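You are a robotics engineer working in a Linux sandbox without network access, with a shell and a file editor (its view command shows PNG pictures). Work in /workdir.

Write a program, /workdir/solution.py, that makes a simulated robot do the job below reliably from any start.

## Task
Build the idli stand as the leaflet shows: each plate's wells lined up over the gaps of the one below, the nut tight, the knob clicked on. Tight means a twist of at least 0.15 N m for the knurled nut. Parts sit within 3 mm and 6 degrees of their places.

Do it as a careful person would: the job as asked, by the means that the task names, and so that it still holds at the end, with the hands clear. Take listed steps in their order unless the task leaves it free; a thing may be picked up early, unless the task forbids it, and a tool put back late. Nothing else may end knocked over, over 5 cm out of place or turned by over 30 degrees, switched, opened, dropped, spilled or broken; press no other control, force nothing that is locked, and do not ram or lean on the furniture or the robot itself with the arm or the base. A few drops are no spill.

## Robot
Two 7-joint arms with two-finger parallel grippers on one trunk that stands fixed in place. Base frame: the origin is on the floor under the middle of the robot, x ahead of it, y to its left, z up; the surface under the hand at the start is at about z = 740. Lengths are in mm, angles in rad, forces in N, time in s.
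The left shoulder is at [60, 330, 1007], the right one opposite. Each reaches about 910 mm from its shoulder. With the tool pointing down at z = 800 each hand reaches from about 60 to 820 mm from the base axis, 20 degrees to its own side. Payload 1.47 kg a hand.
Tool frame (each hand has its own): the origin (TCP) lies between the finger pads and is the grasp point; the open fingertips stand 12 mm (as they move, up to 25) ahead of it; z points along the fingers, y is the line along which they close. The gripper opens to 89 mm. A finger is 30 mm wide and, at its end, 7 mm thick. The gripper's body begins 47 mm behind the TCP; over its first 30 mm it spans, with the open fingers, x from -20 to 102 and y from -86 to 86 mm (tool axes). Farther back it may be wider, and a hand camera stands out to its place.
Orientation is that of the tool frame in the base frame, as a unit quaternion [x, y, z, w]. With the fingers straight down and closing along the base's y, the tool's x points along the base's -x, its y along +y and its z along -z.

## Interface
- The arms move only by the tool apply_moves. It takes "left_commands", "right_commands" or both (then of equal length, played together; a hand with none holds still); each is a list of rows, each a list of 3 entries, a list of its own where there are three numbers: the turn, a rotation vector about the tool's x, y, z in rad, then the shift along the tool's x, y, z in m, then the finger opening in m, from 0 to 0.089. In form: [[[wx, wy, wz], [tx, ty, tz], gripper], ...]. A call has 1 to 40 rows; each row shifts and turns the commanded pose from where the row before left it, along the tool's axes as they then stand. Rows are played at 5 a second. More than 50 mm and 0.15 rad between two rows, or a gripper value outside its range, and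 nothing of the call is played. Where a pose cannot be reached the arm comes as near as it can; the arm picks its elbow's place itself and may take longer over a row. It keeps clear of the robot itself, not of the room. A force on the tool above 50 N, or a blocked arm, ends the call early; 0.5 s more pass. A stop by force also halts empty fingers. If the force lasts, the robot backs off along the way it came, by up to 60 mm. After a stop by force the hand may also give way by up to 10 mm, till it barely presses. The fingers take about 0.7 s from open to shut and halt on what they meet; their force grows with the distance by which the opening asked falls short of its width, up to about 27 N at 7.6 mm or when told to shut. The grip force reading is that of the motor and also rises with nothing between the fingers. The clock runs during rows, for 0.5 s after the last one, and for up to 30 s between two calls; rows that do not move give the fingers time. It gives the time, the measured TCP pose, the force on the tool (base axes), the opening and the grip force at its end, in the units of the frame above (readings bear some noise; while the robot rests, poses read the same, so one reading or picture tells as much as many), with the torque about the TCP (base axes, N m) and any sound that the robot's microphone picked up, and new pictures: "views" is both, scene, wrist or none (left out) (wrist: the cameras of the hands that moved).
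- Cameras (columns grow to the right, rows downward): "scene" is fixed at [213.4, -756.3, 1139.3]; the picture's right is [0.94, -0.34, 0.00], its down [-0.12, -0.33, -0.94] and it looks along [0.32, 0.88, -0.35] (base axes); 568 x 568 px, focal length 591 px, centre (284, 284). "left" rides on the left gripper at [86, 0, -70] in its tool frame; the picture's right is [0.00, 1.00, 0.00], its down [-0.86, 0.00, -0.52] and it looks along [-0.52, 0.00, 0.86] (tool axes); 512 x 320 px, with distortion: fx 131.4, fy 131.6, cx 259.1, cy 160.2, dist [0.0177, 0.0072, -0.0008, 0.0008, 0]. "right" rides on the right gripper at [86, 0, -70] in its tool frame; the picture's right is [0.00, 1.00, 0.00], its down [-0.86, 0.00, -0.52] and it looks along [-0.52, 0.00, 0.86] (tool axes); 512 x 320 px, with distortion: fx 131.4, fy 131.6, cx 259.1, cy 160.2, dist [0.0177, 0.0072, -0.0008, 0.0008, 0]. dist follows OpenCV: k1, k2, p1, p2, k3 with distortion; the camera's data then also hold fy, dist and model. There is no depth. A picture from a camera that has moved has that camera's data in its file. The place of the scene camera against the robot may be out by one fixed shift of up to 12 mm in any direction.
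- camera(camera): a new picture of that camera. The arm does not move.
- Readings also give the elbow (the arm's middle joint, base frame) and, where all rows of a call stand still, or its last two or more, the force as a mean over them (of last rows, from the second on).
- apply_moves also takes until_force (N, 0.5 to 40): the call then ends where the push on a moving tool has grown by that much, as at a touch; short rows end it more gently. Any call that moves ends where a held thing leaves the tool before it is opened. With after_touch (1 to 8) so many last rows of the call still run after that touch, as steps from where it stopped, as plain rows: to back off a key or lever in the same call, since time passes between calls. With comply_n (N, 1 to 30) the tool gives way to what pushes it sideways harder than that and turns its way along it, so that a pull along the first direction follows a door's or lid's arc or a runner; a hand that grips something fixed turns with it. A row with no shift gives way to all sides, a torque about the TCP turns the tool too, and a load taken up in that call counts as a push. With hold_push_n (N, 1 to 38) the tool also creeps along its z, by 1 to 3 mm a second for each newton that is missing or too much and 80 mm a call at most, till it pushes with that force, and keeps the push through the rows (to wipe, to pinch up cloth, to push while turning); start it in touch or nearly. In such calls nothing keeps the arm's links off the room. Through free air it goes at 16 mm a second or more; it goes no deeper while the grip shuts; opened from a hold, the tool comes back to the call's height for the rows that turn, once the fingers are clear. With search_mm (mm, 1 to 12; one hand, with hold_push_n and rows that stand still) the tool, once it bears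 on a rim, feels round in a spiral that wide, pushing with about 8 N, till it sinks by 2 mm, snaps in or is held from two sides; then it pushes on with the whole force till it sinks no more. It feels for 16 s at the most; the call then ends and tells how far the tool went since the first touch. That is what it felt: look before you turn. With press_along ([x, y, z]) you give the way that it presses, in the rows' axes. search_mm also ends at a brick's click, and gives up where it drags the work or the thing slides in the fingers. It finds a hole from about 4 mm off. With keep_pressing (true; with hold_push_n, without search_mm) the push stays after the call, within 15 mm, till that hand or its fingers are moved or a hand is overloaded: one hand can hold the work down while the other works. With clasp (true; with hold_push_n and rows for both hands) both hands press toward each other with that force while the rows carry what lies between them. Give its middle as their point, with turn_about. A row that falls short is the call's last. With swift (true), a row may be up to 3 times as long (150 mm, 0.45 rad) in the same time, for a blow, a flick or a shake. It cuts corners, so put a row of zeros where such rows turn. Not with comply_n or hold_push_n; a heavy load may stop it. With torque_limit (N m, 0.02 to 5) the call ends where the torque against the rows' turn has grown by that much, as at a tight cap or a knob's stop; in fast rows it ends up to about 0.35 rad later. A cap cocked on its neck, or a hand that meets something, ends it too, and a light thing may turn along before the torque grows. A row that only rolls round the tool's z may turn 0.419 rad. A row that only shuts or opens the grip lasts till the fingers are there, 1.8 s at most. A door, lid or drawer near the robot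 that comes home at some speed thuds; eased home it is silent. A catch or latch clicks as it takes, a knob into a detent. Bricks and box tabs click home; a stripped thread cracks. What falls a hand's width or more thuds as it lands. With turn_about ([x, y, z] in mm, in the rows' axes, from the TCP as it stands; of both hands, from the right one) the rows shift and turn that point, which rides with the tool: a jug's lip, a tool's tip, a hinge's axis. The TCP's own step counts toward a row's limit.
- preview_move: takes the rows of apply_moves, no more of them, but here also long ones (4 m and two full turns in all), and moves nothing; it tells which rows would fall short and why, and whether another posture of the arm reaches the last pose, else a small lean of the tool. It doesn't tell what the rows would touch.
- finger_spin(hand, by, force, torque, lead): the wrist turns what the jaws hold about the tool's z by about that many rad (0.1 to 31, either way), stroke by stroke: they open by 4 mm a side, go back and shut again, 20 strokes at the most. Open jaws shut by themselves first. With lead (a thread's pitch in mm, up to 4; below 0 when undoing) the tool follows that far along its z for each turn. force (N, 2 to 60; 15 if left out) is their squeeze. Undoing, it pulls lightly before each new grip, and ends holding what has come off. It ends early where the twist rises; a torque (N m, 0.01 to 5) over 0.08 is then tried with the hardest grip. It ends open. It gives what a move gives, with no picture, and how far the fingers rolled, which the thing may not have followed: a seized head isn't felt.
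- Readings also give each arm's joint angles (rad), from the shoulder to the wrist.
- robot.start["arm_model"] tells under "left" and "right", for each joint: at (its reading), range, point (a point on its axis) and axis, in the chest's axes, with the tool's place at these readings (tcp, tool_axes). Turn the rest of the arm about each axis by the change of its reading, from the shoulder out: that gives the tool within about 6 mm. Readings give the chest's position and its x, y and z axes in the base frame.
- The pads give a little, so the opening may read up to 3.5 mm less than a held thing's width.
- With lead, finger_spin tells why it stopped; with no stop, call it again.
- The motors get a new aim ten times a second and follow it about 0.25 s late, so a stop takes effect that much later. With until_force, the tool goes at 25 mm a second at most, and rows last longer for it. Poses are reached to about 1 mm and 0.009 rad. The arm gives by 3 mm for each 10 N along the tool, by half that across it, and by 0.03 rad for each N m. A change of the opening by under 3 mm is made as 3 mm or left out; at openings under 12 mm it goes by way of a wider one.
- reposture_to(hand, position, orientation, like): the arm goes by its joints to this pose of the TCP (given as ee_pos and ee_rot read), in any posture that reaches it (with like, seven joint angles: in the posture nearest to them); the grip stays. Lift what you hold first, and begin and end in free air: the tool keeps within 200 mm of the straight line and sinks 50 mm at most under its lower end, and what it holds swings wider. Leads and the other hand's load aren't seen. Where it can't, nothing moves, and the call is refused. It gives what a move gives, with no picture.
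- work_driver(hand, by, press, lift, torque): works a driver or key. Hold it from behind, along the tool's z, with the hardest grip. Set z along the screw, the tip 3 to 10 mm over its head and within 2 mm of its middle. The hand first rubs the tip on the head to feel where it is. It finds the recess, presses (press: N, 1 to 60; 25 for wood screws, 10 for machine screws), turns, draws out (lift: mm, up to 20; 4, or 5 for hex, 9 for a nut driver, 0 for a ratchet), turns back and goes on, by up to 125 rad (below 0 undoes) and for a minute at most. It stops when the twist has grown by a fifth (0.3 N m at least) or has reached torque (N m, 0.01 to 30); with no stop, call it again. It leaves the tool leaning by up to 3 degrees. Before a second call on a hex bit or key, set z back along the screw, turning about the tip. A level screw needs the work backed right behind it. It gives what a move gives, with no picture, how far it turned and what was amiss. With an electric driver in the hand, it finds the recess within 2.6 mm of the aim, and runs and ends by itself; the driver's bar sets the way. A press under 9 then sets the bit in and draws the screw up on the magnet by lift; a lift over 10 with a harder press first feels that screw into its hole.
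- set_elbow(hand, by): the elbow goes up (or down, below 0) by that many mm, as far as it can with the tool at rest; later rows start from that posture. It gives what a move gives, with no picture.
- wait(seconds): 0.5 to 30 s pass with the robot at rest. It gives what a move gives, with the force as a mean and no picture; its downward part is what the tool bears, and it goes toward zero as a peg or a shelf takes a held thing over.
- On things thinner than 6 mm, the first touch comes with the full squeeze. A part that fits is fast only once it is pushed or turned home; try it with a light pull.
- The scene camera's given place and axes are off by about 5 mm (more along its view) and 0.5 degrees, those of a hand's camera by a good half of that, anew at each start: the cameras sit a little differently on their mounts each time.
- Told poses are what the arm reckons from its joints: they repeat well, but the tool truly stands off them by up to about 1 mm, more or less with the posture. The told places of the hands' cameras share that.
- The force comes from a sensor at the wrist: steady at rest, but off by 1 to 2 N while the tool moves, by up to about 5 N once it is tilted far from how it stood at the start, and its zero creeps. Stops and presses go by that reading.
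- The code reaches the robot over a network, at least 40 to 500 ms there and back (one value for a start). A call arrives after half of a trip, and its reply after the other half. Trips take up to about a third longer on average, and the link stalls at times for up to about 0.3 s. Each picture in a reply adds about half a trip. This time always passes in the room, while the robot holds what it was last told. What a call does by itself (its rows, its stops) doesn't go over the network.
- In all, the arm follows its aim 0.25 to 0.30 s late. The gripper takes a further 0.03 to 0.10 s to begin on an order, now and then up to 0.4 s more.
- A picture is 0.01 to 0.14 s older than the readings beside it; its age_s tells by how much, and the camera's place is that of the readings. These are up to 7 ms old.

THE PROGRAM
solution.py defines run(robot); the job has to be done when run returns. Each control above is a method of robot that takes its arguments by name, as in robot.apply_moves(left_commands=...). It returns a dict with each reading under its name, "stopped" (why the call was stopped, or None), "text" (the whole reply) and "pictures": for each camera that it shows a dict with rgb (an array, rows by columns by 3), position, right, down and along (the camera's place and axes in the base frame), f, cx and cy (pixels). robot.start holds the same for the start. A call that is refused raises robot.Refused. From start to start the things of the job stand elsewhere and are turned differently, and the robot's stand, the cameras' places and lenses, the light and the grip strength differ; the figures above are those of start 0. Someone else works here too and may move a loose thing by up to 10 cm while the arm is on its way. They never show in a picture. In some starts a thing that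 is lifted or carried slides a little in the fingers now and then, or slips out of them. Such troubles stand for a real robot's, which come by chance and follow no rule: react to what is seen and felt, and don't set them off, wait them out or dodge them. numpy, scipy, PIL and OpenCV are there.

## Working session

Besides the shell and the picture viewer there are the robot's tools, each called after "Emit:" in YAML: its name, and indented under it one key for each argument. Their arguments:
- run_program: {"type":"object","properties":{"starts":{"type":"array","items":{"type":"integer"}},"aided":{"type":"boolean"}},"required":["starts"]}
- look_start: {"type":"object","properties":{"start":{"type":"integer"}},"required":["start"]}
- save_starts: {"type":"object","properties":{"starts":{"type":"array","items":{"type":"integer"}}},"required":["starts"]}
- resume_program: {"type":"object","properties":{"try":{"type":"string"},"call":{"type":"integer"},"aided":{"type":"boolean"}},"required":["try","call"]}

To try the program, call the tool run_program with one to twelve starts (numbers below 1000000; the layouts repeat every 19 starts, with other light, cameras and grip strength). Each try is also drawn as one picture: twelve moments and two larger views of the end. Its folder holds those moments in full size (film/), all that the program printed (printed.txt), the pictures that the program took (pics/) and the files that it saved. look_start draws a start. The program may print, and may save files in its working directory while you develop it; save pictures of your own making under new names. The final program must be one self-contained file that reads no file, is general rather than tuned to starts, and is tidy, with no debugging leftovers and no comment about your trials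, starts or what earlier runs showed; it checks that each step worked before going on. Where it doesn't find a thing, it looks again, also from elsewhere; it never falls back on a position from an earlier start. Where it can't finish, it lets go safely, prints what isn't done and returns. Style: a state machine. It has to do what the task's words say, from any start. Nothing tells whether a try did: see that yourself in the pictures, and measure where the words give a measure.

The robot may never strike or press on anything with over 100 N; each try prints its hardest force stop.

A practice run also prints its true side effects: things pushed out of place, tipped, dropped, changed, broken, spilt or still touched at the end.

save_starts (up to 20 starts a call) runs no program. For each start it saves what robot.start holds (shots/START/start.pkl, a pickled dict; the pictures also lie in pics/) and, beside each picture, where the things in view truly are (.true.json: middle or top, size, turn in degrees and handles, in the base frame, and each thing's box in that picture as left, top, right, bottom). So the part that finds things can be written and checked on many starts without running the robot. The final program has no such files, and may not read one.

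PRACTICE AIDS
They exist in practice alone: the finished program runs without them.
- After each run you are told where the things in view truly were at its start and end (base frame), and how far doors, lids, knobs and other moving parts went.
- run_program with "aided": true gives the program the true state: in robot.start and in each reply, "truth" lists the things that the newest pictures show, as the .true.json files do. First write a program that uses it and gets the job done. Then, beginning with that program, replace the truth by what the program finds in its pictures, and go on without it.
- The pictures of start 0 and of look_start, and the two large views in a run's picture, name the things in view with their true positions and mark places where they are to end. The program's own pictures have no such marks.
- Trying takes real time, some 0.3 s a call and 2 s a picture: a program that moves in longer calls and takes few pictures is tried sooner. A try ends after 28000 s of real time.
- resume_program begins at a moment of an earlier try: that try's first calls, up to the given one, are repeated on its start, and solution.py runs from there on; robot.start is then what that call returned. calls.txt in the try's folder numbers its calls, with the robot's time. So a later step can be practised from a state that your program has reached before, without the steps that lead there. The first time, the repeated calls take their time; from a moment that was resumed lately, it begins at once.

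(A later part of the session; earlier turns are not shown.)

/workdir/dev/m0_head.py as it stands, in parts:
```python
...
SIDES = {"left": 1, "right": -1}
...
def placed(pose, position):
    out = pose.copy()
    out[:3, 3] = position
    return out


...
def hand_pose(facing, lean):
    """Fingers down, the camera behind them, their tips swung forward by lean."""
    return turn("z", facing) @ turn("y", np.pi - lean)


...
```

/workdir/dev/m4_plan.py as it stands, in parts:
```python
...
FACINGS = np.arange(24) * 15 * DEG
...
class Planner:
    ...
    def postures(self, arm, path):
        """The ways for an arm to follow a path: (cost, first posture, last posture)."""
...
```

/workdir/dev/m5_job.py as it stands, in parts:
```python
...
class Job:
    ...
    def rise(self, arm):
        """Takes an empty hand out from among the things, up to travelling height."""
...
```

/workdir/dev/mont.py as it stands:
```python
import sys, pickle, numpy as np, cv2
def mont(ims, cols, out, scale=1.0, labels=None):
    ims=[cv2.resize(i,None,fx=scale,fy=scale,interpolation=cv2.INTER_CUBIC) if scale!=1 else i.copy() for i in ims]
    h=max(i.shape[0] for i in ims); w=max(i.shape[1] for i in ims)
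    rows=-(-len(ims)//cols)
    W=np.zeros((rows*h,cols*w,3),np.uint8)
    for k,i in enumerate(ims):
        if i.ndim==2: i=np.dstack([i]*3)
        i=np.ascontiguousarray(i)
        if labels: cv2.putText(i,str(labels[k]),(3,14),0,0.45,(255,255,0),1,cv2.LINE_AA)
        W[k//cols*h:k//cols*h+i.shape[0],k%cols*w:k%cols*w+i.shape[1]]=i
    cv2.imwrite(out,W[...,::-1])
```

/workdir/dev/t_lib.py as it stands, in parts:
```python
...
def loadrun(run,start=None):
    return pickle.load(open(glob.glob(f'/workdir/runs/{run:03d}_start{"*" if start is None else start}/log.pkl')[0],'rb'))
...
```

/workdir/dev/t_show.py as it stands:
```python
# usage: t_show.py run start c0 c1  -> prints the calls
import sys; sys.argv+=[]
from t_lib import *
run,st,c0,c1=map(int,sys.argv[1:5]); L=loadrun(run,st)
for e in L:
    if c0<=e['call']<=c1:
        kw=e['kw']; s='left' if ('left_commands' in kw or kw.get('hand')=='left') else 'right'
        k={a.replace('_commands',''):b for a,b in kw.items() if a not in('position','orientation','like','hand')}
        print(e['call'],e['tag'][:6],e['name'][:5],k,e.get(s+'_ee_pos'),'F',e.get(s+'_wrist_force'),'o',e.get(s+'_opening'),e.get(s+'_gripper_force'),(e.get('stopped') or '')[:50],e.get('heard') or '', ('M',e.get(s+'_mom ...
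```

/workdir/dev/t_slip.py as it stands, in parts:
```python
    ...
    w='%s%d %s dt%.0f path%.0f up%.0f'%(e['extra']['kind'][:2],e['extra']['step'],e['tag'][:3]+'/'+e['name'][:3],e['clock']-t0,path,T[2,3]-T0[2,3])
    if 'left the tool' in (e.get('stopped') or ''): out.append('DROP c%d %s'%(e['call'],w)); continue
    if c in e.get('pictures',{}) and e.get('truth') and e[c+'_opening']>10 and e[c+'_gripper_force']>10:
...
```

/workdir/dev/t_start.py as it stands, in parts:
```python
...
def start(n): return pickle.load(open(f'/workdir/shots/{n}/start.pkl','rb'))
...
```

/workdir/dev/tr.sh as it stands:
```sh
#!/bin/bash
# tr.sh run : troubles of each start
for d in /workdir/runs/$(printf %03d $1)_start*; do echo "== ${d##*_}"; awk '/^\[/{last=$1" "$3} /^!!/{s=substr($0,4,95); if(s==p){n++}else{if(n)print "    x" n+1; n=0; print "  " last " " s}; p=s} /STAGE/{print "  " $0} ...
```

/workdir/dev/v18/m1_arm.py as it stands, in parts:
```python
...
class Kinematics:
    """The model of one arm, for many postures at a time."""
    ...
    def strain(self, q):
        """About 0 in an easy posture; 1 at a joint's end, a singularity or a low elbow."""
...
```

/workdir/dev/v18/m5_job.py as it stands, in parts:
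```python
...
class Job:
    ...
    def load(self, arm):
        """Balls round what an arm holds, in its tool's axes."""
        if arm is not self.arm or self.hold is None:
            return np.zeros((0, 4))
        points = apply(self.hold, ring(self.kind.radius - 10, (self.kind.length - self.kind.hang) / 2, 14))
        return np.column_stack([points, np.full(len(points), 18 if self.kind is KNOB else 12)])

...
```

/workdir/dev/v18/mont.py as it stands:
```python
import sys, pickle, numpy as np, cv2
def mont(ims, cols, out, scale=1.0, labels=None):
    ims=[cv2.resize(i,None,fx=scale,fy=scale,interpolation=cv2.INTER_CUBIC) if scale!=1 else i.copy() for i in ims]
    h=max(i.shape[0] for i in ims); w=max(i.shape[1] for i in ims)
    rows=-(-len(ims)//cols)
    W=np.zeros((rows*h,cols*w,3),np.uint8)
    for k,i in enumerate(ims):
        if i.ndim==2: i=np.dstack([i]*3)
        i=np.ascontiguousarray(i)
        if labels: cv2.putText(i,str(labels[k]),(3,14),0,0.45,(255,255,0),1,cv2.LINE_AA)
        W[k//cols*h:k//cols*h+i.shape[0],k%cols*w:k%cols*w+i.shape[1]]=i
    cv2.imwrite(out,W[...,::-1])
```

Emit:
run_program:
  starts: [77,78,79,80,81,85,86,90,91,92,93,94]
  aided: true

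```text
start 77: the program ran to its end; ended at 1051 s after 404 calls; force stops 0; side effects: none; picture: runs/020_start77/film.png
truly, at the start (base frame, mm): idli stand foot middle [482.0, 54.0, 832.0], turned -116.0 degrees; idli plate middle [393.0, 411.0, 759.0], turned 100.0 degrees; brass spacer middle [500.0, 459.0, 755.0], turned 169.0 degrees; idli plate middle [393.0, 239.0, 759.0], turned 165.0 degrees; brass spacer middle [535.0, 200.0, 759.0], turned 90.0 degrees; idli plate middle [547.0, 325.0, 759.0], turned 130.0 degrees; brass spacer middle [595.0, 200.0, 759.0], turned 90.0 degrees; idli plate middle [376.0, -124.0, 759.0], turned -170.0 degrees; brass spacer middle [517.0, -84.0, 759.0], turned 90.0 degrees; idli plate middle [377.0, -296.0, 759.0], turned 115.0 degrees; brass spacer middle [519.0, -334.0, 759.0], turned 90.0 degrees; drip hood middle [530.0, -209.0, 759.0], turned 90.0 degrees; knurled nut middle [577.0, -83.0, 755.0], turned 90.0 degrees; black lifting knob middle [579.0, -333.0, 764.0], turned 90.0 degrees; hood board middle [453.0, -209.0, 749.0], turned -90.0 degrees; plate board middle [470.0, 325.0, 749.0], turned -90.0 degrees
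truly, at the end (base frame, mm): idli stand foot middle [483.0, 54.0, 832.0], turned -117.0 degrees; idli plate middle [483.0, 55.0, 839.0], turned 102.0 degrees; idli plate middle [484.0, 54.0, 767.0], turned 164.0 degrees; idli plate middle [483.0, 54.0, 815.0], turned 43.0 degrees; idli plate middle [484.0, 54.0, 791.0], turned -137.0 degrees; idli plate middle [484.0, 54.0, 863.0], turned 163.0 degrees; drip hood middle [484.0, 54.0, 887.0], turned 93.0 degrees; knurled nut middle [483.0, 54.0, 902.0], turned 42.0 degrees; black lifting knob middle [483.0, 54.0, 928.0], turned 89.0 degrees; plate board middle [470.0, 325.0, 749.0], turned -90.0 degrees; folded orange t-shirt middle [485.0, -744.0, 771.0], turned -89.0 degrees; folded white t-shirt middle [495.0, -740.0, 750.0], turned -91.0 degrees; red napkin middle [627.0, 627.0, 755.0], its own corners [[659.0, 660.0, 741.0], [709.0, 610.0, 741.0], [672.0, 549.0, 741.0], [536.0, 702.0, 741.0]], 32% lying open; hood board middle [453.0, -209.0, 749.0], turned -90.0 degrees
The idli stand is built.

start 78: the program ran to its end; ended at 1222 s after 565 calls; force stops 0; side effects: none; picture: runs/020_start78/film.png
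truly, at the start (base frame, mm): idli stand foot middle [589.0, 219.0, 832.0], turned -81.0 degrees; idli plate middle [493.0, 561.0, 759.0], turned 100.0 degrees; brass spacer middle [714.0, 605.0, 755.0], turned -167.0 degrees; idli plate middle [493.0, 389.0, 759.0], turned 165.0 degrees; brass spacer middle [658.0, 346.0, 755.0], turned 154.0 degrees; idli plate middle [647.0, 475.0, 759.0], turned 130.0 degrees; brass spacer middle [695.0, 350.0, 759.0], turned 90.0 degrees; idli plate middle [493.0, 31.0, 759.0], turned -170.0 degrees; brass spacer middle [635.0, 70.0, 759.0], turned 90.0 degrees; idli plate middle [493.0, -141.0, 759.0], turned 115.0 degrees; brass spacer middle [660.0, -163.0, 755.0], turned 66.0 degrees; drip hood middle [647.0, -55.0, 759.0], turned 90.0 degrees; knurled nut middle [695.0, 70.0, 755.0], turned 90.0 degrees; black lifting knob middle [718.0, -178.0, 764.0], turned -13.0 degrees; hood board middle [570.0, -55.0, 749.0], turned -90.0 degrees; plate board middle [570.0, 475.0, 749.0], turned -90.0 degrees
truly, at the end (base frame, mm): idli stand foot middle [589.0, 220.0, 832.0], turned -81.0 degrees; idli plate middle [588.0, 220.0, 839.0], turned 47.0 degrees; idli plate middle [588.0, 219.0, 791.0], turned 165.0 degrees; idli plate middle [588.0, 220.0, 815.0], turned 107.0 degrees; idli plate middle [589.0, 220.0, 767.0], turned -135.0 degrees; idli plate middle [588.0, 220.0, 863.0], turned 107.0 degrees; brass spacer middle [589.0, 220.0, 879.0], turned 102.0 degrees; drip hood middle [682.0, -33.0, 759.0], turned 1.0 degrees; knurled nut middle [695.0, 70.0, 755.0], turned 90.0 degrees; black lifting knob middle [718.0, -178.0, 764.0], turned -13.0 degrees; plate board middle [570.0, 475.0, 749.0], turned -90.0 degrees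; folded orange t-shirt middle [585.0, -594.0, 771.0], turned -89.0 degrees; folded white t-shirt middle [595.0, -590.0, 750.0], turned -91.0 degrees
Not done: hood (step 11), nut (step 12),

start 79: the program ran to its end; ended at 1285 s after 464 calls; force stops 0; side effects: none; picture: runs/020_start79/film.png
truly, at the start (base frame, mm): idli stand foot middle [633.0, 64.0, 832.0], turned 90.0 degrees; idli plate middle [543.0, 411.0, 759.0], turned 100.0 degrees; brass spacer middle [714.0, 465.0, 755.0], turned -105.0 degrees; idli plate middle [543.0, 239.0, 759.0], turned 165.0 degrees; brass spacer middle [690.0, 184.0, 757.0], turned 35.0 degrees; idli plate middle [697.0, 325.0, 759.0], turned 130.0 degrees; brass spacer middle [745.0, 200.0, 759.0], turned 90.0 degrees; idli plate middle [542.0, -124.0, 759.0], turned -170.0 degrees; brass spacer middle [881.0, -223.0, 746.0], turned -89.0 degrees; idli plate middle [543.0, -296.0, 759.0], turned 115.0 degrees; brass spacer middle [683.0, -317.0, 755.0], turned -149.0 degrees; drip hood middle [697.0, -210.0, 759.0], turned 90.0 degrees; knurled nut middle [744.0, -85.0, 755.0], turned 90.0 degrees; black lifting knob middle [745.0, -335.0, 764.0], turned 90.0 degrees; hood board middle [620.0, -210.0, 749.0], turned -90.0 degrees; plate board middle [620.0, 325.0, 749.0], turned -90.0 degrees
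truly, at the end (base frame, mm): idli stand foot middle [632.0, 64.0, 832.0], turned 88.0 degrees; idli plate middle [632.0, 65.0, 815.0], turned 42.0 degrees; idli plate middle [632.0, 64.0, 767.0], turned 163.0 degrees; idli plate middle [632.0, 65.0, 791.0], turned 102.0 degrees; idli plate middle [633.0, 64.0, 838.0], turned -138.0 degrees; idli plate middle [632.0, 65.0, 862.0], turned 161.0 degrees; drip hood middle [632.0, 65.0, 886.0], turned 95.0 degrees; knurled nut middle [632.0, 64.0, 902.0], turned -34.0 degrees; black lifting knob middle [632.0, 64.0, 928.0], turned 90.0 degrees; plate board middle [620.0, 325.0, 749.0], turned -90.0 degrees
The idli stand is built.

start 80: the program ran to its end; ended at 1311 s after 499 calls; force stops 0; side effects: none; picture: runs/020_start80/film.png
truly, at the start (base frame, mm): idli stand foot middle [571.0, 112.0, 832.0], turned -103.0 degrees; idli plate middle [493.0, 461.0, 759.0], turned 100.0 degrees; brass spacer middle [672.0, 535.0, 755.0], turned 15.0 degrees; idli plate middle [493.0, 289.0, 759.0], turned 165.0 degrees; brass spacer middle [635.0, 250.0, 759.0], turned 90.0 degrees; idli plate middle [647.0, 375.0, 759.0], turned 130.0 degrees; brass spacer middle [695.0, 250.0, 759.0], turned 90.0 degrees; idli plate middle [486.0, -71.0, 759.0], turned -171.0 degrees; brass spacer middle [628.0, -35.0, 759.0], turned 89.0 degrees; idli plate middle [482.0, -243.0, 759.0], turned 114.0 degrees; brass spacer middle [748.0, -198.0, 746.0], turned 180.0 degrees; drip hood middle [638.0, -160.0, 759.0], turned 89.0 degrees; knurled nut middle [805.0, -170.0, 746.0], turned -10.0 degrees; black lifting knob middle [675.0, -268.0, 764.0], turned 43.0 degrees; hood board middle [561.0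, -158.0, 749.0], turned -91.0 degrees
truly, at the end (base frame, mm): idli stand foot middle [571.0, 112.0, 832.0], turned -109.0 degrees; idli plate middle [571.0, 112.0, 815.0], turned 39.0 degrees; idli plate middle [571.0, 112.0, 767.0], turned 160.0 degrees; idli plate middle [571.0, 112.0, 838.0], turned 99.0 degrees; idli plate middle [571.0, 111.0, 791.0], turned -140.0 degrees; idli plate middle [572.0, 112.0, 862.0], turned 159.0 degrees; drip hood middle [571.0, 112.0, 886.0], turned 119.0 degrees; knurled nut middle [571.0, 112.0, 902.0], turned -110.0 degrees; plate board middle [570.0, 375.0, 749.0], turned -90.0 degrees; folded orange t-shirt middle [585.0, -695.0, 771.0], turned -89.0 degrees; folded white t-shirt middle [595.0, -691.0, 750.0], turned -91.0 degrees
The idli stand is built.

start 81: the program ran to its end; ended at 1297 s after 500 calls; force stops 0; side effects: none; picture: runs/020_start81/film.png
truly, at the start (base frame, mm): idli stand foot middle [433.0, 101.0, 832.0], turned -86.0 degrees; idli plate middle [355.0, 547.0, 756.0], turned 40.0 degrees; brass spacer middle [501.0, 537.0, 755.0], turned 1.0 degrees; idli plate middle [343.0, 289.0, 759.0], turned 165.0 degrees; brass spacer middle [492.0, 334.0, 755.0], turned 105.0 degrees; idli plate middle [604.0, 441.0, 756.0], turned -88.0 degrees; brass spacer middle [477.0, 237.0, 758.0], turned 111.0 degrees; idli plate middle [343.0, -69.0, 759.0], turned -170.0 degrees; brass spacer middle [485.0, -30.0, 759.0], turned 90.0 degrees; idli plate middle [343.0, -241.0, 759.0], turned 115.0 degrees; brass spacer middle [596.0, -218.0, 746.0], turned 75.0 degrees; drip hood middle [497.0, -155.0, 759.0], turned 90.0 degrees; knurled nut middle [560.0, -27.0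, 755.0], turned -143.0 degrees; black lifting knob middle [545.0, -280.0, 764.0], turned 90.0 degrees; hood board middle [420.0, -155.0, 749.0], turned -90.0 degrees; plate board middle [420.0, 375.0, 749.0], turned -90.0 degrees
truly, at the end (base frame, mm): idli stand foot middle [431.0, 103.0, 832.0], turned -88.0 degrees; idli plate middle [432.0, 102.0, 815.0], turned 41.0 degrees; idli plate middle [431.0, 102.0, 767.0], turned 164.0 degrees; idli plate middle [431.0, 102.0, 862.0], turned -79.0 degrees; idli plate middle [432.0, 102.0, 791.0], turned -138.0 degrees; idli plate middle [431.0, 102.0, 838.0], turned 101.0 degrees; drip hood middle [431.0, 103.0, 886.0], turned 82.0 degrees; knurled nut middle [431.0, 103.0, 902.0], turned 103.0 degrees; black lifting knob middle [431.0, 103.0, 928.0], turned 90.0 degrees; plate board middle [420.0, 375.0, 749.0], turned -90.0 degrees; folded orange t-shirt middle [435.0, -695.0, 771.0], turned -89.0 degrees; folded white t-shirt middle [445.0, -691.0, 750.0], turned -91.0 degrees; red napkin middle [578.0, 676.0, 755.0], its own corners [[609.0, 710.0, 741.0], [659.0, 660.0, 741.0], [622.0, 598.0, 741.0], [486.0, 752.0, 741.0]], 32% lying open; hood board middle [420.0, -155.0, 749.0], turned -90.0 degrees
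The idli stand is built.

start 85: the program ran to its end; ended at 1202 s after 475 calls; force stops 0; side effects: none; picture: runs/020_start85/film.png
truly, at the start (base frame, mm): idli stand foot middle [440.0, 66.0, 832.0], turned -9.0 degrees; idli plate middle [393.0, 411.0, 759.0], turned 100.0 degrees; brass spacer middle [620.0, 496.0, 751.0], turned -15.0 degrees; idli plate middle [393.0, 239.0, 759.0], turned 165.0 degrees; brass spacer middle [548.0, 192.0, 758.0], turned -150.0 degrees; idli plate middle [547.0, 325.0, 759.0], turned 130.0 degrees; brass spacer middle [595.0, 200.0, 759.0], turned 90.0 degrees; idli plate middle [391.0, -114.0, 759.0], turned -172.0 degrees; brass spacer middle [534.0, -80.0, 759.0], turned 88.0 degrees; idli plate middle [386.0, -286.0, 759.0], turned 113.0 degrees; brass spacer middle [526.0, -330.0, 759.0], turned 88.0 degrees; drip hood middle [542.0, -205.0, 759.0], turned 88.0 degrees; knurled nut middle [743.0, -261.0, 746.0], turned -148.0 degrees; black lifting knob middle [600.0, -335.0, 764.0], turned 106.0 degrees; hood board middle [465.0, -203.0, 749.0], turned -92.0 degrees; plate board middle [470.0, 325.0, 749.0], turned -90.0 degrees
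truly, at the end (base frame, mm): idli stand foot middle [441.0, 66.0, 832.0], turned -12.0 degrees; idli plate middle [441.0, 66.0, 839.0], turned 132.0 degrees; brass spacer middle [441.0, 65.0, 879.0], turned -14.0 degrees; idli plate middle [440.0, 66.0, 791.0], turned 132.0 degrees; idli plate middle [440.0, 66.0, 815.0], turned -169.0 degrees; idli plate middle [440.0, 66.0, 767.0], turned -167.0 degrees; idli plate middle [441.0, 66.0, 863.0], turned -170.0 degrees; drip hood middle [440.0, 66.0, 886.0], turned 112.0 degrees; knurled nut middle [441.0, 66.0, 902.0], turned 146.0 degrees; black lifting knob middle [441.0, 66.0, 928.0], turned 106.0 degrees; plate board middle [470.0, 325.0, 749.0], turned -90.0 degrees; folded orange t-shirt middle [485.0, -744.0, 771.0], turned -89.0 degrees; folded white t-shirt middle [495.0, -740.0, 750.0], turned -91.0 degrees; red napkin middle [627.0, 627.0, 754.0], its own corners [[659.0, 660.0, 741.0], [709.0, 610.0, 741.0], [670.0, 553.0, 742.0], [536.0, 702.0, 741.0]], 32% lying open; hood board middle [465.0, -203.0, 749.0], turned -92.0 degrees
The idli stand is built.

start 86: the program ran to its end; ended at 1239 s after 579 calls; force stops 0; side effects: none; picture: runs/020_start86/film.png
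truly, at the start (base frame, mm): idli stand foot middle [661.0, 5.0, 832.0], turned -10.0 degrees; idli plate middle [500.0, 374.0, 759.0], turned 174.0 degrees; brass spacer middle [627.0, 408.0, 755.0], turned -118.0 degrees; idli plate middle [543.0, 189.0, 759.0], turned 165.0 degrees; brass spacer middle [685.0, 150.0, 759.0], turned 90.0 degrees; idli plate middle [697.0, 275.0, 759.0], turned 130.0 degrees; brass spacer middle [761.0, 146.0, 757.0], turned 94.0 degrees; idli plate middle [543.0, -169.0, 759.0], turned -170.0 degrees; brass spacer middle [685.0, -130.0, 759.0], turned 90.0 degrees; idli plate middle [543.0, -341.0, 759.0], turned 115.0 degrees; brass spacer middle [685.0, -380.0, 759.0], turned 90.0 degrees; drip hood middle [697.0, -255.0, 759.0], turned 90.0 degrees; knurled nut middle [849.0, -344.0, 746.0], turned -110.0 degrees; black lifting knob middle [737.0, -373.0, 764.0], turned 42.0 degrees; plate board middle [620.0, 275.0, 749.0], turned -90.0 degrees; hood board middle [620.0, -255.0, 749.0], turned -90.0 degrees
truly, at the end (base frame, mm): idli stand foot middle [660.0, 4.0, 832.0], turned -10.0 degrees; idli plate middle [661.0, 4.0, 839.0], turned -152.0 degrees; idli plate middle [661.0, 4.0, 767.0], turned 150.0 degrees; idli plate middle [660.0, 4.0, 863.0], turned 149.0 degrees; idli plate middle [660.0, 4.0, 791.0], turned -151.0 degrees; idli plate middle [660.0, 5.0, 815.0], turned 149.0 degrees; drip hood middle [660.0, 4.0, 887.0], turned 107.0 degrees; knurled nut middle [660.0, 4.0, 910.0], turned -111.0 degrees; black lifting knob middle [737.0, -373.0, 764.0], turned 42.0 degrees; striped tea towel middle [166.0, 780.0, 987.0], its own corners [[307.0, 787.0, 862.0], [32.0, 793.0, 861.0], [32.0, 771.0, 870.0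], [305.0, 775.0, 869.0]], 6% lying open; plate board middle [620.0, 275.0, 749.0], turned -90.0 degrees; hood board middle [620.0, -255.0, 749.0], turned -90.0 degrees
Not done: tightening the nut, knob (step

start 90: the program ran to its end; ended at 1121 s after 502 calls; force stops 0; side effects: none; picture: runs/020_start90/film.png
truly, at the start (base frame, mm): idli stand foot middle [643.0, 165.0, 832.0], turned -88.0 degrees; idli plate middle [490.0, 574.0, 759.0], turned -80.0 degrees; brass spacer middle [633.0, 583.0, 755.0], turned -17.0 degrees; idli plate middle [543.0, 339.0, 759.0], turned 165.0 degrees; brass spacer middle [687.0, 282.0, 755.0], turned 118.0 degrees; idli plate middle [697.0, 425.0, 759.0], turned 130.0 degrees; brass spacer middle [745.0, 300.0, 759.0], turned 90.0 degrees; idli plate middle [528.0, -20.0, 759.0], turned -169.0 degrees; brass spacer middle [670.0, 20.0, 759.0], turned 91.0 degrees; idli plate middle [530.0, -192.0, 759.0], turned 116.0 degrees; brass spacer middle [672.0, -230.0, 759.0], turned 91.0 degrees; drip hood middle [683.0, -105.0, 759.0], turned 91.0 degrees; knurled nut middle [730.0, 21.0, 755.0], turned 91.0 degrees; black lifting knob middle [798.0, -215.0, 755.0], turned -180.0 degrees; hood board middle [606.0, -105.0, 749.0], turned -89.0 degrees; plate board middle [620.0, 425.0, 749.0], turned -90.0 degrees
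truly, at the end (base frame, mm): idli stand foot middle [643.0, 167.0, 832.0], turned -88.0 degrees; idli plate middle [642.0, 167.0, 863.0], turned -163.0 degrees; idli plate middle [643.0, 167.0, 791.0], turned 136.0 degrees; idli plate middle [643.0, 166.0, 815.0], turned 76.0 degrees; idli plate middle [643.0, 166.0, 767.0], turned -165.0 degrees; idli plate middle [642.0, 167.0, 839.0], turned 137.0 degrees; brass spacer middle [642.0, 167.0, 880.0], turned 113.0 degrees; drip hood middle [755.0, 213.0, 789.0], turned 118.0 degrees; knurled nut middle [730.0, 21.0, 755.0], turned 91.0 degrees; black lifting knob middle [798.0, -215.0, 755.0], turned -180.0 degrees; plate board middle [620.0, 425.0, 749.0], turned -90.0 degrees; folded orange t-shirt middle [635.0, -644.0, 771.0], turned -89.0 degrees; folded white t-shirt middle [645.0, -640.0, 750.0], turned -91.0 degrees
Not done: hood (step 11), nut (step 12),

start 91: the program ran to its end; ended at 1365 s after 494 calls; force stops 0; side effects: none; picture: runs/020_start91/film.png
truly, at the start (base frame, mm): idli stand foot middle [460.0, 210.0, 832.0], turned -90.0 degrees; idli plate middle [343.0, 561.0, 759.0], turned 100.0 degrees; brass spacer middle [558.0, 608.0, 755.0], turned -128.0 degrees; idli plate middle [277.0, 218.0, 750.0], turned -109.0 degrees; brass spacer middle [464.0, 333.0, 755.0], turned -32.0 degrees; idli plate middle [497.0, 475.0, 759.0], turned 130.0 degrees; brass spacer middle [545.0, 350.0, 759.0], turned 90.0 degrees; idli plate middle [344.0, 25.0, 759.0], turned -171.0 degrees; brass spacer middle [670.0, -56.0, 746.0], turned 143.0 degrees; idli plate middle [340.0, -147.0, 759.0], turned 114.0 degrees; brass spacer middle [481.0, -189.0, 759.0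], turned 89.0 degrees; drip hood middle [496.0, -65.0, 759.0], turned 89.0 degrees; knurled nut middle [547.0, 59.0, 755.0], turned 89.0 degrees; black lifting knob middle [541.0, -191.0, 764.0], turned 89.0 degrees; hood board middle [419.0, -63.0, 749.0], turned -91.0 degrees; plate board middle [420.0, 475.0, 749.0], turned -90.0 degrees
truly, at the end (base frame, mm): idli plate middle [461.0, 210.0, 839.0], turned 42.0 degrees; idli plate middle [461.0, 210.0, 767.0], turned -137.0 degrees; idli plate middle [460.0, 210.0, 815.0], turned 102.0 degrees; idli plate middle [461.0, 210.0, 791.0], turned 163.0 degrees; idli plate middle [461.0, 209.0, 863.0], turned 103.0 degrees; drip hood middle [461.0, 209.0, 887.0], turned 93.0 degrees; knurled nut middle [461.0, 210.0, 902.0], turned 39.0 degrees; black lifting knob middle [461.0, 210.0, 928.0], turned 118.0 degrees; folded orange t-shirt middle [435.0, -595.0, 771.0], turned -89.0 degrees; plate board middle [420.0, 475.0, 749.0], turned -90.0 degrees; folded white t-shirt middle [445.0, -591.0, 750.0], turned -91.0 degrees
The idli stand is built.

start 92: the program ran to its end; ended at 1797 s after 823 calls; force stops 0; side effects: none; picture: runs/020_start92/film.png
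truly, at the start (base frame, mm): idli stand foot middle [523.0, 111.0, 832.0], turned -174.0 degrees; idli plate middle [385.0, 427.0, 759.0], turned -25.0 degrees; brass spacer middle [591.0, 552.0, 749.0], turned 21.0 degrees; idli plate middle [347.0, 209.0, 755.0], turned -1.0 degrees; brass spacer middle [562.0, 318.0, 755.0], turned 10.0 degrees; idli plate middle [637.0, 424.0, 757.0], turned 4.0 degrees; brass spacer middle [517.0, 295.0, 755.0], turned -122.0 degrees; idli plate middle [393.0, -69.0, 759.0], turned -170.0 degrees; brass spacer middle [535.0, -30.0, 759.0], turned 90.0 degrees; idli plate middle [380.0, -253.0, 759.0], turned 94.0 degrees; brass spacer middle [535.0, -280.0, 759.0], turned 90.0 degrees; drip hood middle [547.0, -155.0, 759.0], turned 90.0 degrees; knurled nut middle [702.0, -223.0, 746.0], turned -59.0 degrees; black lifting knob middle [595.0, -280.0, 764.0], turned 90.0 degrees; hood board middle [470.0, -155.0, 749.0], turned -90.0 degrees; plate board middle [470.0, 375.0, 749.0], turned -90.0 degrees
truly, at the end (base frame, mm): idli stand foot middle [523.0, 110.0, 832.0], turned -174.0 degrees; idli plate middle [523.0, 110.0, 839.0], turned 0.0 degrees; idli plate middle [524.0, 109.0, 791.0], turned 0.0 degrees; idli plate middle [523.0, 110.0, 863.0], turned -60.0 degrees; idli plate middle [524.0, 109.0, 767.0], turned 180.0 degrees; idli plate middle [524.0, 110.0, 815.0], turned 60.0 degrees; drip hood middle [524.0, 109.0, 887.0], turned 97.0 degrees; knurled nut middle [645.0, -52.0, 746.0], turned 153.0 degrees; black lifting knob middle [595.0, -280.0, 764.0], turned 90.0 degrees; plate board middle [470.0, 375.0, 749.0], turned -90.0 degrees; folded orange t-shirt middle [485.0, -695.0, 771.0], turned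 -89.0 degrees; folded white t-shirt middle [495.0, -691.0, 750.0], turned -91.0 degrees; red napkin middle [628.0, 675.0, 754.0], its own corners [[659.0, 710.0, 741.0], [709.0, 660.0, 741.0], [675.0, 599.0, 742.0], [536.0, 751.0, 741.0]], 32% lying open
Not done: nut (step 12), knob (step 13)

start 93: the program ran to its end; ended at 961 s after 419 calls; force stops 0; side effects: none; picture: runs/020_start93/film.png
truly, at the start (base frame, mm): idli stand foot middle [433.0, 112.0, 832.0], turned -10.0 degrees; idli plate middle [343.0, 461.0, 759.0], turned 100.0 degrees; brass spacer middle [548.0, 556.0, 749.0], turned -168.0 degrees; idli plate middle [313.0, 289.0, 759.0], turned 0.0 degrees; brass spacer middle [485.0, 250.0, 759.0], turned 90.0 degrees; idli plate middle [517.0, 421.0, 759.0], turned 174.0 degrees; brass spacer middle [545.0, 250.0, 759.0], turned 90.0 degrees; idli plate middle [343.0, -69.0, 759.0], turned -170.0 degrees; brass spacer middle [485.0, -30.0, 759.0], turned 90.0 degrees; idli plate middle [343.0, -241.0, 759.0], turned 115.0 degrees; brass spacer middle [484.0, -263.0, 757.0], turned 153.0 degrees; drip hood middle [497.0, -155.0, 759.0], turned 90.0 degrees; knurled nut middle [717.0, -166.0, 746.0], turned 91.0 degrees; black lifting knob middle [545.0, -280.0, 764.0], turned 90.0 degrees; plate board middle [420.0, 375.0, 749.0], turned -90.0 degrees; hood board middle [420.0, -155.0, 749.0], turned -90.0 degrees
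truly, at the end (base frame, mm): idli stand foot middle [432.0, 112.0, 832.0], turned -10.0 degrees; idli plate middle [432.0, 112.0, 815.0], turned 90.0 degrees; brass spacer middle [432.0, 112.0, 879.0], turned -67.0 degrees; idli plate middle [432.0, 112.0, 791.0], turned 30.0 degrees; idli plate middle [432.0, 113.0, 839.0], turned 150.0 degrees; idli plate middle [432.0, 112.0, 767.0], turned -150.0 degrees; idli plate middle [432.0, 112.0, 863.0], turned 90.0 degrees; drip hood middle [497.0, -155.0, 759.0], turned 90.0 degrees; knurled nut middle [717.0, -166.0, 746.0], turned 91.0 degrees; black lifting knob middle [545.0, -280.0, 764.0], turned 90.0 degrees; idli stand leaflet middle [696.0, 111.0, 873.0], turned -92.0 degrees; hood board middle [420.0, -155.0, 749.0], turned -90.0 degrees; folded orange t-shirt middle [435.0, -695.0, 771.0], turned -89.0 degrees; folded white t-shirt middle [445.0, -691.0, 750.0], turned -91.0 degrees; plate board middle [420.0, 375.0, 749.0], turned -90.0 degrees
Not done: hood (step 11), nut (step 12),

start 94: the program ran to its end; ended at 1304 s after 527 calls; force stops 0; side effects: none; picture: runs/020_start94/film.png
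truly, at the start (base frame, mm): idli stand foot middle [489.0, 4.0, 832.0], turned 106.0 degrees; idli plate middle [341.0, 424.0, 757.0], turned 89.0 degrees; brass spacer middle [574.0, 407.0, 755.0], turned 27.0 degrees; idli plate middle [393.0, 189.0, 759.0], turned 165.0 degrees; brass spacer middle [535.0, 150.0, 759.0], turned 90.0 degrees; idli plate middle [547.0, 275.0, 759.0], turned 130.0 degrees; brass spacer middle [577.0, 148.0, 755.0], turned -137.0 degrees; idli plate middle [393.0, -169.0, 759.0], turned -170.0 degrees; brass spacer middle [535.0, -130.0, 759.0], turned 90.0 degrees; idli plate middle [393.0, -341.0, 759.0], turned 115.0 degrees; brass spacer middle [549.0, -369.0, 755.0], turned 92.0 degrees; drip hood middle [547.0, -255.0, 759.0], turned 90.0 degrees; knurled nut middle [595.0, -130.0, 755.0], turned 90.0 degrees; black lifting knob middle [595.0, -380.0, 764.0], turned 90.0 degrees; plate board middle [470.0, 275.0, 749.0], turned -90.0 degrees; hood board middle [470.0, -255.0, 749.0], turned -90.0 degrees
truly, at the end (base frame, mm): idli stand foot middle [489.0, 4.0, 832.0], turned 100.0 degrees; idli plate middle [489.0, 4.0, 863.0], turned 24.0 degrees; idli plate middle [490.0, 4.0, 767.0], turned 143.0 degrees; idli plate middle [489.0, 5.0, 839.0], turned 83.0 degrees; idli plate middle [489.0, 4.0, 791.0], turned -157.0 degrees; idli plate middle [490.0, 4.0, 815.0], turned 143.0 degrees; brass spacer middle [489.0, 4.0, 879.0], turned 141.0 degrees; drip hood middle [489.0, 4.0, 887.0], turned 104.0 degrees; knurled nut middle [489.0, 4.0, 902.0], turned 49.0 degrees; black lifting knob middle [489.0, 4.0, 928.0], turned 119.0 degrees; plate board middle [470.0, 275.0, 749.0], turned -90.0 degrees; hood board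 middle [470.0, -255.0, 749.0], turned -90.0 degrees; red napkin middle [628.0, 577.0, 755.0], its own corners [[659.0, 610.0, 741.0], [709.0, 560.0, 741.0], [672.0, 499.0, 741.0], [536.0, 652.0, 741.0]], 32% lying open; folded orange t-shirt middle [485.0, -794.0, 771.0], turned -89.0 degrees; folded white t-shirt middle [495.0, -790.0, 750.0], turned -91.0 degrees
The idli stand is built.
```

```bash
cd /workdir/dev; ./tr.sh 20; sed -i "s/if 'left the tool' in (e.get('stopped') or '')/if 'left the tool' in (e.get('stopped') or '') or e[c+'_opening']<12 and L[i-1].get(c+'_opening',0)>12/" t_slip.py; python3 t_slip.py 20 | grep -v "\[-\?[23]\. .*tilt [0-2](0)"
```

```text
== start77
  [13 c401 The idli stand is built.
== start78
  [6 c197 carry: the plate has left the fingers
  [10 c361 carry: the hood has left the fingers
  [10 c383 approach: the hood is not where it was seen
    x6
  [10 c556 grasp: the fingers missed the hood
  [10 c556 Not done: hood (step 11), nut (step 12), knob (step 13)
== start79
  [9 t754 c298 cpu0] choose spacer right [ 876.7 -222.8  746.5] cost 1.22 STAGE
  [13 c461 The idli stand is built.
== start80
  [1 c68 seat: the spacer has left the fingers
  [7 c264 grasp: the spacer has left the fingers
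  [13 c496 The idli stand is built.
== start81
  [9 c322 carry: the spacer has left the fingers
  [13 c497 The idli stand is built.
== start85
  [10 c321 approach: the hood is not where it was seen
  [13 c472 The idli stand is built.
== start86
  [1 c51 grasp: the spacer has left the fingers
  [10 c363 approach: the hood is not where it was seen
  [12 c445 screw: no arm reaches the nut from above
    x8
  [12 c578 Not done: tightening the nut, knob (step 13)
== start90
  [10 c333 carry: the hood has left the fingers
  [10 c360 choose: no hood is in sight and in reach
    x3
  [10 c419 approach: the hood is not where it was seen
  [10 c454 choose: no hood is in sight and in reach
    x2
  [10 c490 approach: the hood is not where it was seen
  [10 c490 Not done: hood (step 11), nut (step 12), knob (step 13)
== start91
  [0 c17 approach: the plate is not where it was seen
  [13 c492 The idli stand is built.
== start92
  [9 c281 grasp: the spacer has left the fingers
  [9 t792 c322 cpu1] choose spacer left [612.8 551.3 749. ] cost 2.02 STAGE
  [9 t814 c331 cpu0] choose spacer left [612.6 553.8 747.2] cost 2.99 STAGE
  [9 c340 choose: no spacer is in sight and in reach
  [9 t894 c369 cpu1] choose spacer left [612.5 551.9 749.3] cost 2.13 STAGE
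  [9 c469 thread: the spacer does not find the rod
  [11 c654 grasp: the nut has left the fingers
  [11 c701 carry: the nut has left the fingers
  [11 c728 choose: no nut is in sight and in reach
    x6
  [11 c822 Not done: nut (step 12), knob (step 13)
== start93
  [8 c279 approach: the plate is not where it was seen
  [10 c401 approach: the left arm fell short
  [10 c403 survey: the left arm fell short
    x7
  [10 c415 finish: the left arm fell short
  [10 c415 Not done: hood (step 11), nut (step 12), knob (step 13)
== start94
  [6 c179 approach: the plate is not where it was seen
  [9 c304 choose: no spacer is in sight and in reach
  [9 c339 approach: the spacer is not where it was seen
  [9 c345 survey: the right arm fell short
  [9 t844 c373 cpu2] choose spacer right [ 550.  -368.3  753.9] cost 0.62 STAGE
  [13 c525 The idli stand is built.
77 grasps 13
    slide c53 sp1 car/app dt8 path255 up199 [ 0.  1. -3.] tilt 2(0)
78 grasps 13
    slide c155 pl4 sea/app dt36 path635 up61 [-0. -0. -4.] tilt 0(0)
    DROP c198 pl6 car/app dt6 path203 up54
    DROP c363 ho10 car/app dt11 path381 up228
79 grasps 14
80 grasps 14
    DROP c72 sp1 sea/app dt45 path437 up138
    slide c132 sp3 car/app dt9 path260 up200 [-0. -0. -1.] tilt 4(0)
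    slide c173 pl4 car/app dt11 path424 up228 [-1.  0. -4.] tilt 1(0)
    DROP c269 sp7 gra/app dt3 path56 up56
    slide c375 sp9 gra/app dt4 path55 up55 [-2. -1. -0.] tilt 180(0)
81 grasps 14
    slide c241 sp7 gra/app dt4 path56 up56 [-2.  0.  2.] tilt 16(18)
    DROP c323 sp9 car/app dt9 path313 up153
85 grasps 13
86 grasps 13
    DROP c56 sp1 gra/app dt3 path55 up54
    slide c322 pl8 car/app dt11 path413 up229 [-0.  1. -6.] tilt 0(0)
    slide c345 sp9 gra/app dt4 path56 up56 [-0.  0.  0.] tilt 14(18)
    slide c347 sp9 car/app dt9 path302 up202 [ 0. -1.  0.] tilt 3(0)
90 grasps 11
    slide c29 pl0 gra/app dt3 path55 up55 [-3. -0. -1.] tilt 0(1)
    DROP c336 ho10 car/app dt13 path481 up230
91 grasps 13
92 grasps 16
    slide c243 pl8 gra/app dt4 path55 up54 [-3.  0. -1.] tilt 8(8)
    DROP c286 sp9 gra/app dt4 path54 up54
    slide c417 sp9 gra/app dt4 path54 up54 [-4. -1.  2.] tilt 90(23)
    slide c419 sp9 car/app dt12 path459 up205 [-0.  1. -0.] tilt 113(0)
    slide c608 sp9 gra/app dt4 path54 up54 [1. 0. 1.] tilt 90(94)
    slide c610 sp9 car/app dt12 path416 up198 [ 0. -1. -1.] tilt 2(0)
    DROP c659 nu11 gra/app dt3 path54 up54
    DROP c702 nu11 car/app dt7 path260 up58
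93 grasps 10
94 grasps 14
```

```bash
cd /workdir/dev; python3 t_ground.py 20 78 365 20 90 338 20 92 705 | cut -c1-900 | sed 's/^\([0-9]* \)\[.*/\1/'; python3 t_show.py 20 93 396 408 | cut -c1-190;  python3 t_show.py 20 94 340 348 | cut -c1-190
```

```text
78 
[('plate', [588.0, 220.0, 839.0], 0), ('spacer', [589.0, 220.0, 855.0], 0), ('plate', [588.0, 219.0, 791.0], 0), ('spacer', [589.0, 220.0, 831.0], 0), ('plate', [588.0, 220.0, 815.0], 0), ('spacer', [589.0, 219.0, 807.0], 0), ('plate', [589.0, 220.0, 767.0], 0), ('spacer', [589.0, 220.0, 783.0], 0), ('plate', [588.0, 220.0, 863.0], 0), ('spacer', [589.0, 220.0, 879.0], 0), ('hood', [682.0, -33.0, 759.0], 180), ('nut', [695.0, 70.0, 755.0], 0), ('knob', [718.0, -178.0, 764.0], 0)]
90 
[('plate', [642.0, 167.0, 863.0], 1), ('spacer', [642.0, 167.0, 856.0], 1), ('plate', [643.0, 167.0, 791.0], 0), ('spacer', [643.0, 166.0, 808.0], 1), ('plate', [643.0, 166.0, 815.0], 1), ('spacer', [642.0, 167.0, 832.0], 1), ('plate', [643.0, 166.0, 767.0], 0), ('spacer', [643.0, 167.0, 783.0], 0), ('plate', [642.0, 167.0, 839.0], 1), ('spacer', [642.0, 167.0, 880.0], 1), ('hood', [755.0, 213.0, 789.0], 35), ('nut', [730.0, 21.0, 755.0], 0), ('knob', [798.0, -215.0, 755.0], 0)]
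92 
[('plate', [523.0, 110.0, 839.0], 0), ('spacer', [523.0, 110.0, 879.0], 0), ('plate', [524.0, 109.0, 791.0], 0), ('spacer', [523.0, 110.0, 855.0], 0), ('plate', [523.0, 110.0, 863.0], 0), ('spacer', [524.0, 110.0, 807.0], 0), ('plate', [524.0, 109.0, 767.0], 0), ('spacer', [524.0, 109.0, 783.0], 0), ('plate', [524.0, 110.0, 815.0], 0), ('spacer', [523.0, 110.0, 831.0], 0), ('hood', [524.0, 109.0, 887.0], 0), ('nut', [645.0, -52.0, 746.0], 180), ('knob', [595.0, -280.0, 764.0], 0)]
396 thread apply {'left': 19, 'until_force': 2.2} [445.3, 99.4, 938.9] F [-0.6, 0.9, -0.5] o 18.4 24.0   
397 seat apply {'left': 20, 'until_force': 3.5} [445.0, 99.0, 910.8] F [-0.6, 0.8, -0.3] o 18.4 24.3   
398 seat apply {'left': 3, 'until_force': 3.5} [445.2, 98.8, 900.6] F [-0.2, 0.7, -0.7] o 18.4 23.9   
399 seat apply {'left': 14, 'until_force': 3.5} [445.6, 98.9, 894.5] F [-0.1, 0.6, 0.5] o 18.4 23.8 stopped in row 11 (left hand): the force on the to  
400 releas apply {'left': 2} [445.6, 98.9, 894.5] F [-0.2, 0.7, -0.2] o 33.8 0.0   
401 releas apply {'left': 9, 'views': 'wrist'} [475.5, 68.6, 937.0] F [-0.4, 0.8, -0.3] o 33.8 0.0   
402 approa apply {'left': 6} [488.6, 55.7, 956.4] F [-0.3, 0.8, -0.4] o 33.8 0.0   
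403 approa apply {'left': 4} [488.1, 56.2, 957.2] F [-0.7, 0.6, -0.4] o 33.8 0.0   
404 survey apply {'left': 6} [487.3, 55.4, 958.0] F [-0.4, 0.7, -0.4] o 33.8 0.2   
405 survey apply {'left': 6} [487.4, 55.5, 957.9] F [-0.4, 0.4, -0.3] o 33.8 0.1   
406 survey apply {'left': 6} [487.3, 55.1, 959.1] F [-0.5, 0.8, -0.3] o 33.8 0.1   
407 survey apply {'left': 6} [487.3, 55.0, 958.8] F [-0.2, 0.9, -0.5] o 33.8 0.0   
408 survey apply {'left': 6} [487.6, 55.1, 960.0] F [-0.4, 0.9, -0.3] o 33.8 0.0   
340 approa apply {'right': 6} [567.7, -388.4, 843.5] F [-1.5, -0.6, 0.9] o 34.0 0.0   
341 approa apply {'right': 10} [568.2, -388.5, 1029.2] F [-1.5, -0.7, 0.8] o 34.0 0.0   
342 approa repos {} [541.8, -408.4, 1030.1] F [-0.4, -0.4, 0.6] o 34.0 0.0   
343 approa apply {'right': 10, 'views': 'wrist'} [541.8, -408.1, 859.2] F [-1.0, -0.1, 0.6] o 34.0 0.0   
344 approa apply {'right': 6, 'views': 'wrist'} [562.0, -331.0, 859.1] F [-1.0, -0.6, 0.9] o 34.0 0.1   
345 approa apply {'right': 5, 'views': 'wrist'} [551.4, -370.1, 809.3] F [-0.8, -0.4, 0.6] o 34.0 0.1   
346 survey apply {'right': 6} [574.7, -375.4, 840.8] F [-1.1, -0.4, 0.4] o 34.0 0.0   
347 survey apply {'right': 10} [574.2, -375.7, 1008.9] F [-1.1, -0.8, 0.9] o 34.0 0.1   
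348 survey apply {'right': 3} [573.5, -375.2, 1010.0] F [-1.4, -0.5, 1.3] o 34.0 0.1   
```

View /tmp/m.png

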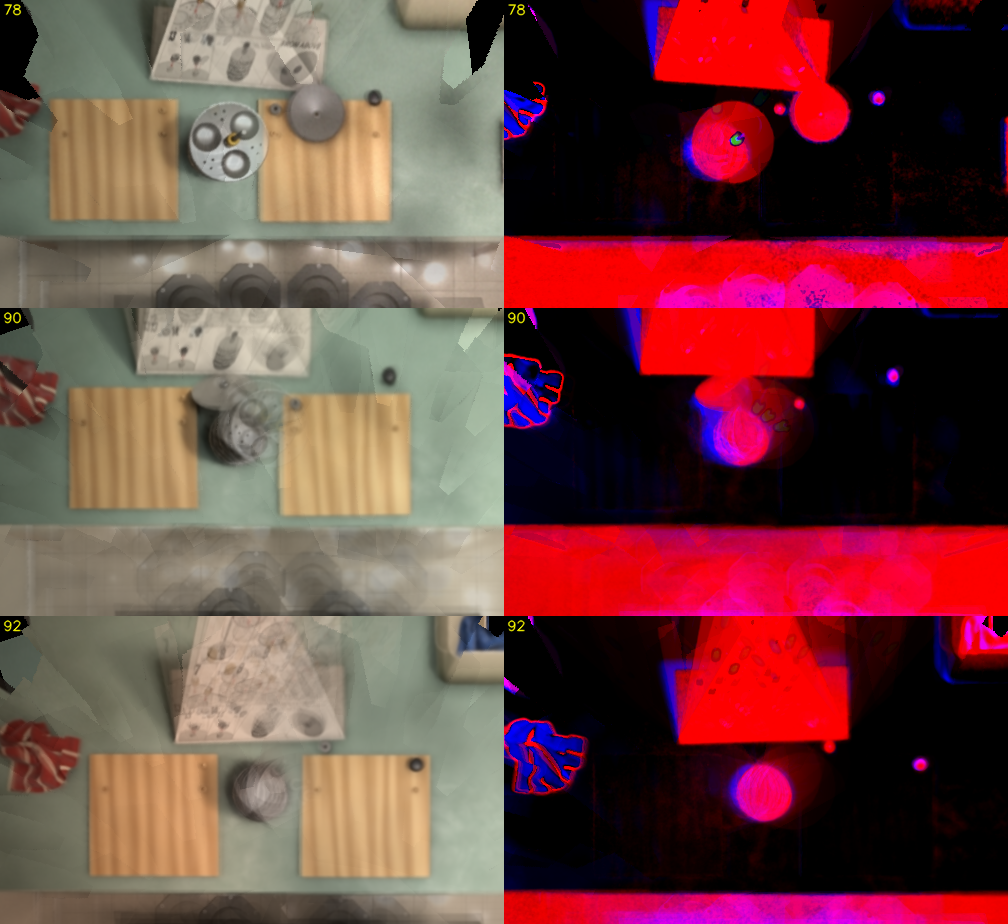

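```bash
cd /workdir/dev
python3 - <<'EOF'
from t_lib import *
for st,cs,s in((93,(399,401,402,403,408),'left'),(94,(346,347,348),'right')):
    L=loadrun(20,st)
    for c in cs: print(st,c,L[c][s+'_joint angles'],L[c][s+'_elbow'])
print(L[0]['arm_model']['left']['range']); print(L[348]['text'][:400])
class R: pass
r=R(); r.start=pickle.load(open('/workdir/shots/29/start.pkl','rb'))
for side in SIDES:
    m=Kinematics(r.start,side)
    for z in (925,932,945,962,1000):
        best=min([(m.strain(q),f,q[3]) for f in FACINGS for q in m.postures(placed(hand_pose(f,0),[661,5,z]),1)],default=None); print(side,z,best)
EOF
grep -v "stand \[" ../runs/020_start94/trace.txt | awk '/^\[9 t.* c30[0-9] /{p=1} p&&n++<14' | cut -c1-150; grep -v "stand \[\|feel" ../runs/020_start92/trace.txt | awk '/^\[9 t.* c322 /{p=1} p&&n++<26' | cut -c1-130
```

```text
93 399 [0.562, 0.668, 0.072, 1.36, -0.157, 1.885, -0.138] [246.0, 208.0, 1204.0]
93 401 [0.595, 0.848, 0.066, 0.934, -0.166, 2.129, -0.159] [268.9, 184.9, 1161.0]
93 402 [0.628, 1.105, 0.038, 0.422, -0.18, 2.382, -0.204] [290.0, 160.9, 1092.1]
93 403 [0.628, 1.108, 0.035, 0.412, -0.18, 2.389, -0.208] [289.9, 159.9, 1091.1]
93 408 [0.634, 1.121, 0.028, 0.38, -0.175, 2.405, -0.211] [290.0, 159.1, 1086.9]
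94 346 [-0.108, 0.876, -0.033, 1.122, 0.099, 1.787, 0.11] [317.0, -359.9, 1154.0]
94 347 [-0.136, 1.016, 0.005, 0.386, 0.105, 2.375, 0.178] [334.0, -367.8, 1116.9]
94 348 [-0.138, 1.023, 0.01, 0.37, 0.101, 2.386, 0.182] [335.1, -366.9, 1115.0]
[[-3.05433, 3.05433], [-2.02458, 2.05949], [-3.05433, 3.05433], [-0.05236, 3.15905], [-3.05433, 3.05433], [-1.65806, 3.10669], [-3.05433, 3.05433]]
clock: 796.2
left_ee_pos: [379.9, 480.5, 1049.8]
left_ee_rot: [-0.258, 0.966, 0.0, -0.002]
left_wrist_force: [-0.3, 0.5, 0.6]
left_moment: [-0.07, -0.06, 0.01]
left_opening: 34.4
left_gripper_force: 0.2
left_joint angles: [0.627, -0.674, -0.785, 2.189, -0.457, 1.482, -2.611]
left_elbow: [-43.0, 450.0, 1259.1]
right_ee_pos: [573.5, -375.2, 1010.0]
right_ee_rot: [0.941, -0.123, -0.313, -0.042]
right
left 925 (np.float64(0.3223051675800746), np.float64(1.0471975511965976), np.float64(0.8939759958100665))
left 932 (np.float64(0.3826401280264777), np.float64(1.0471975511965976), np.float64(0.8696612464704021))
left 945 (np.float64(0.5362805262809859), np.float64(1.0471975511965976), np.float64(0.8180346073775115))
left 962 (np.float64(0.8689710453967356), np.float64(1.0471975511965976), np.float64(0.7322451586255064))
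left 1000 None
right 925 (np.float64(0.48986689186032933), np.float64(4.4505895925855405), np.float64(0.8324194303883629))
right 932 (np.float64(0.5815728210466964), np.float64(4.4505895925855405), np.float64(0.8046993271670704))
right 945 (np.float64(0.8173075289127814), np.float64(4.4505895925855405), np.float64(0.7440803205718416))
right 962 None
right 1000 None
[9 t712 c304 cpu0] release 
!! choose: no spacer is in sight and in reach
[9 t712 c304 cpu0] recover 
[9 t753 c329 cpu5] survey [488.2   2.3] h(545,-255) s(547,-367) n(593,-130) k(592,-379) k(856,-422)
[9 t753 c329 cpu1] choose spacer right [ 547.4 -367.4  755.5] cost 1.00 
     part [ 547.9 -368.4  747.4] tilt 0 [75. 68.]
     part [ 548.  -368.5  747.9] tilt 0 [75. 66. 71.]
[9 t773 c336 cpu1] approach 
     feel True [ 550.7 -372.   786.3] dF [ 0.1 -0.3  0.3]
[9 t778 c339 cpu0] grasp open 34.0
[9 t778 c339 cpu1] choose spacer right [ 548.  -368.5  754.4] cost 1.78 
     part [ 547.6 -368.7  748. ] tilt 0 [75. 66.]
     part [ 547.4 -368.6  747.8] tilt 0 [75. 66. 33.]
!! approach: the spacer is not where it was seen
[9 t792 c322 cpu1] approach 
[9 t792 c322 cpu1] choose spacer left [612.8 551.3 749. ] cost 2.02 STAGE
     part [617.5 557.9 747.8] tilt 92 [82. 78.]
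     part [617.6 558.  747.4] tilt 91 [81. 77. 86.]
[9 t814 c331 cpu0] approach 
[9 t814 c331 cpu0] choose spacer left [612.6 553.8 747.2] cost 2.99 STAGE
     part [617.7 557.8 747.5] tilt 92 [77. 77.]
     part [617.6 558.  747.4] tilt 91 [78. 77. 82.]
[9 t827 c337 cpu0] approach 
[9 t832 c340 cpu0] grasp open 34.1
!! choose: no spacer is in sight and in reach
[9 t832 c340 cpu0] recover 
[9 t875 c362 cpu3] survey [524.1 109.3] h(546,-156) s(612,552) k(594,-281) n(702,-225)
[9 t875 c362 cpu1] choose spacer left [611.9 552.1 746.5] cost 0.63 
     part [607.5 547.7 749.2] tilt 90 [74. 71.]
[9 t894 c369 cpu1] approach 
[9 t894 c369 cpu1] choose spacer left [612.5 551.9 749.3] cost 2.13 STAGE
     part [607.6 549.5 748.3] tilt 88 [76. 78.]
     part [607.7 549.7 747.8] tilt 88 [78. 77. 85.]
[9 t918 c379 cpu0] approach 
     held [-0.   0.   0.3] 0.0 deg [80.]
[9 t927 c384 cpu0] grasp open 18.3
[9 t939 c388 cpu0] set_down 
[9 t939 c388 cpu1] choose spacer left [382.8 432.9 757. ] cost 1.00 
     part [381.5 435.  746.5] tilt 21 [73. 78.]
[9 t959 c397 cpu1] approach 
```

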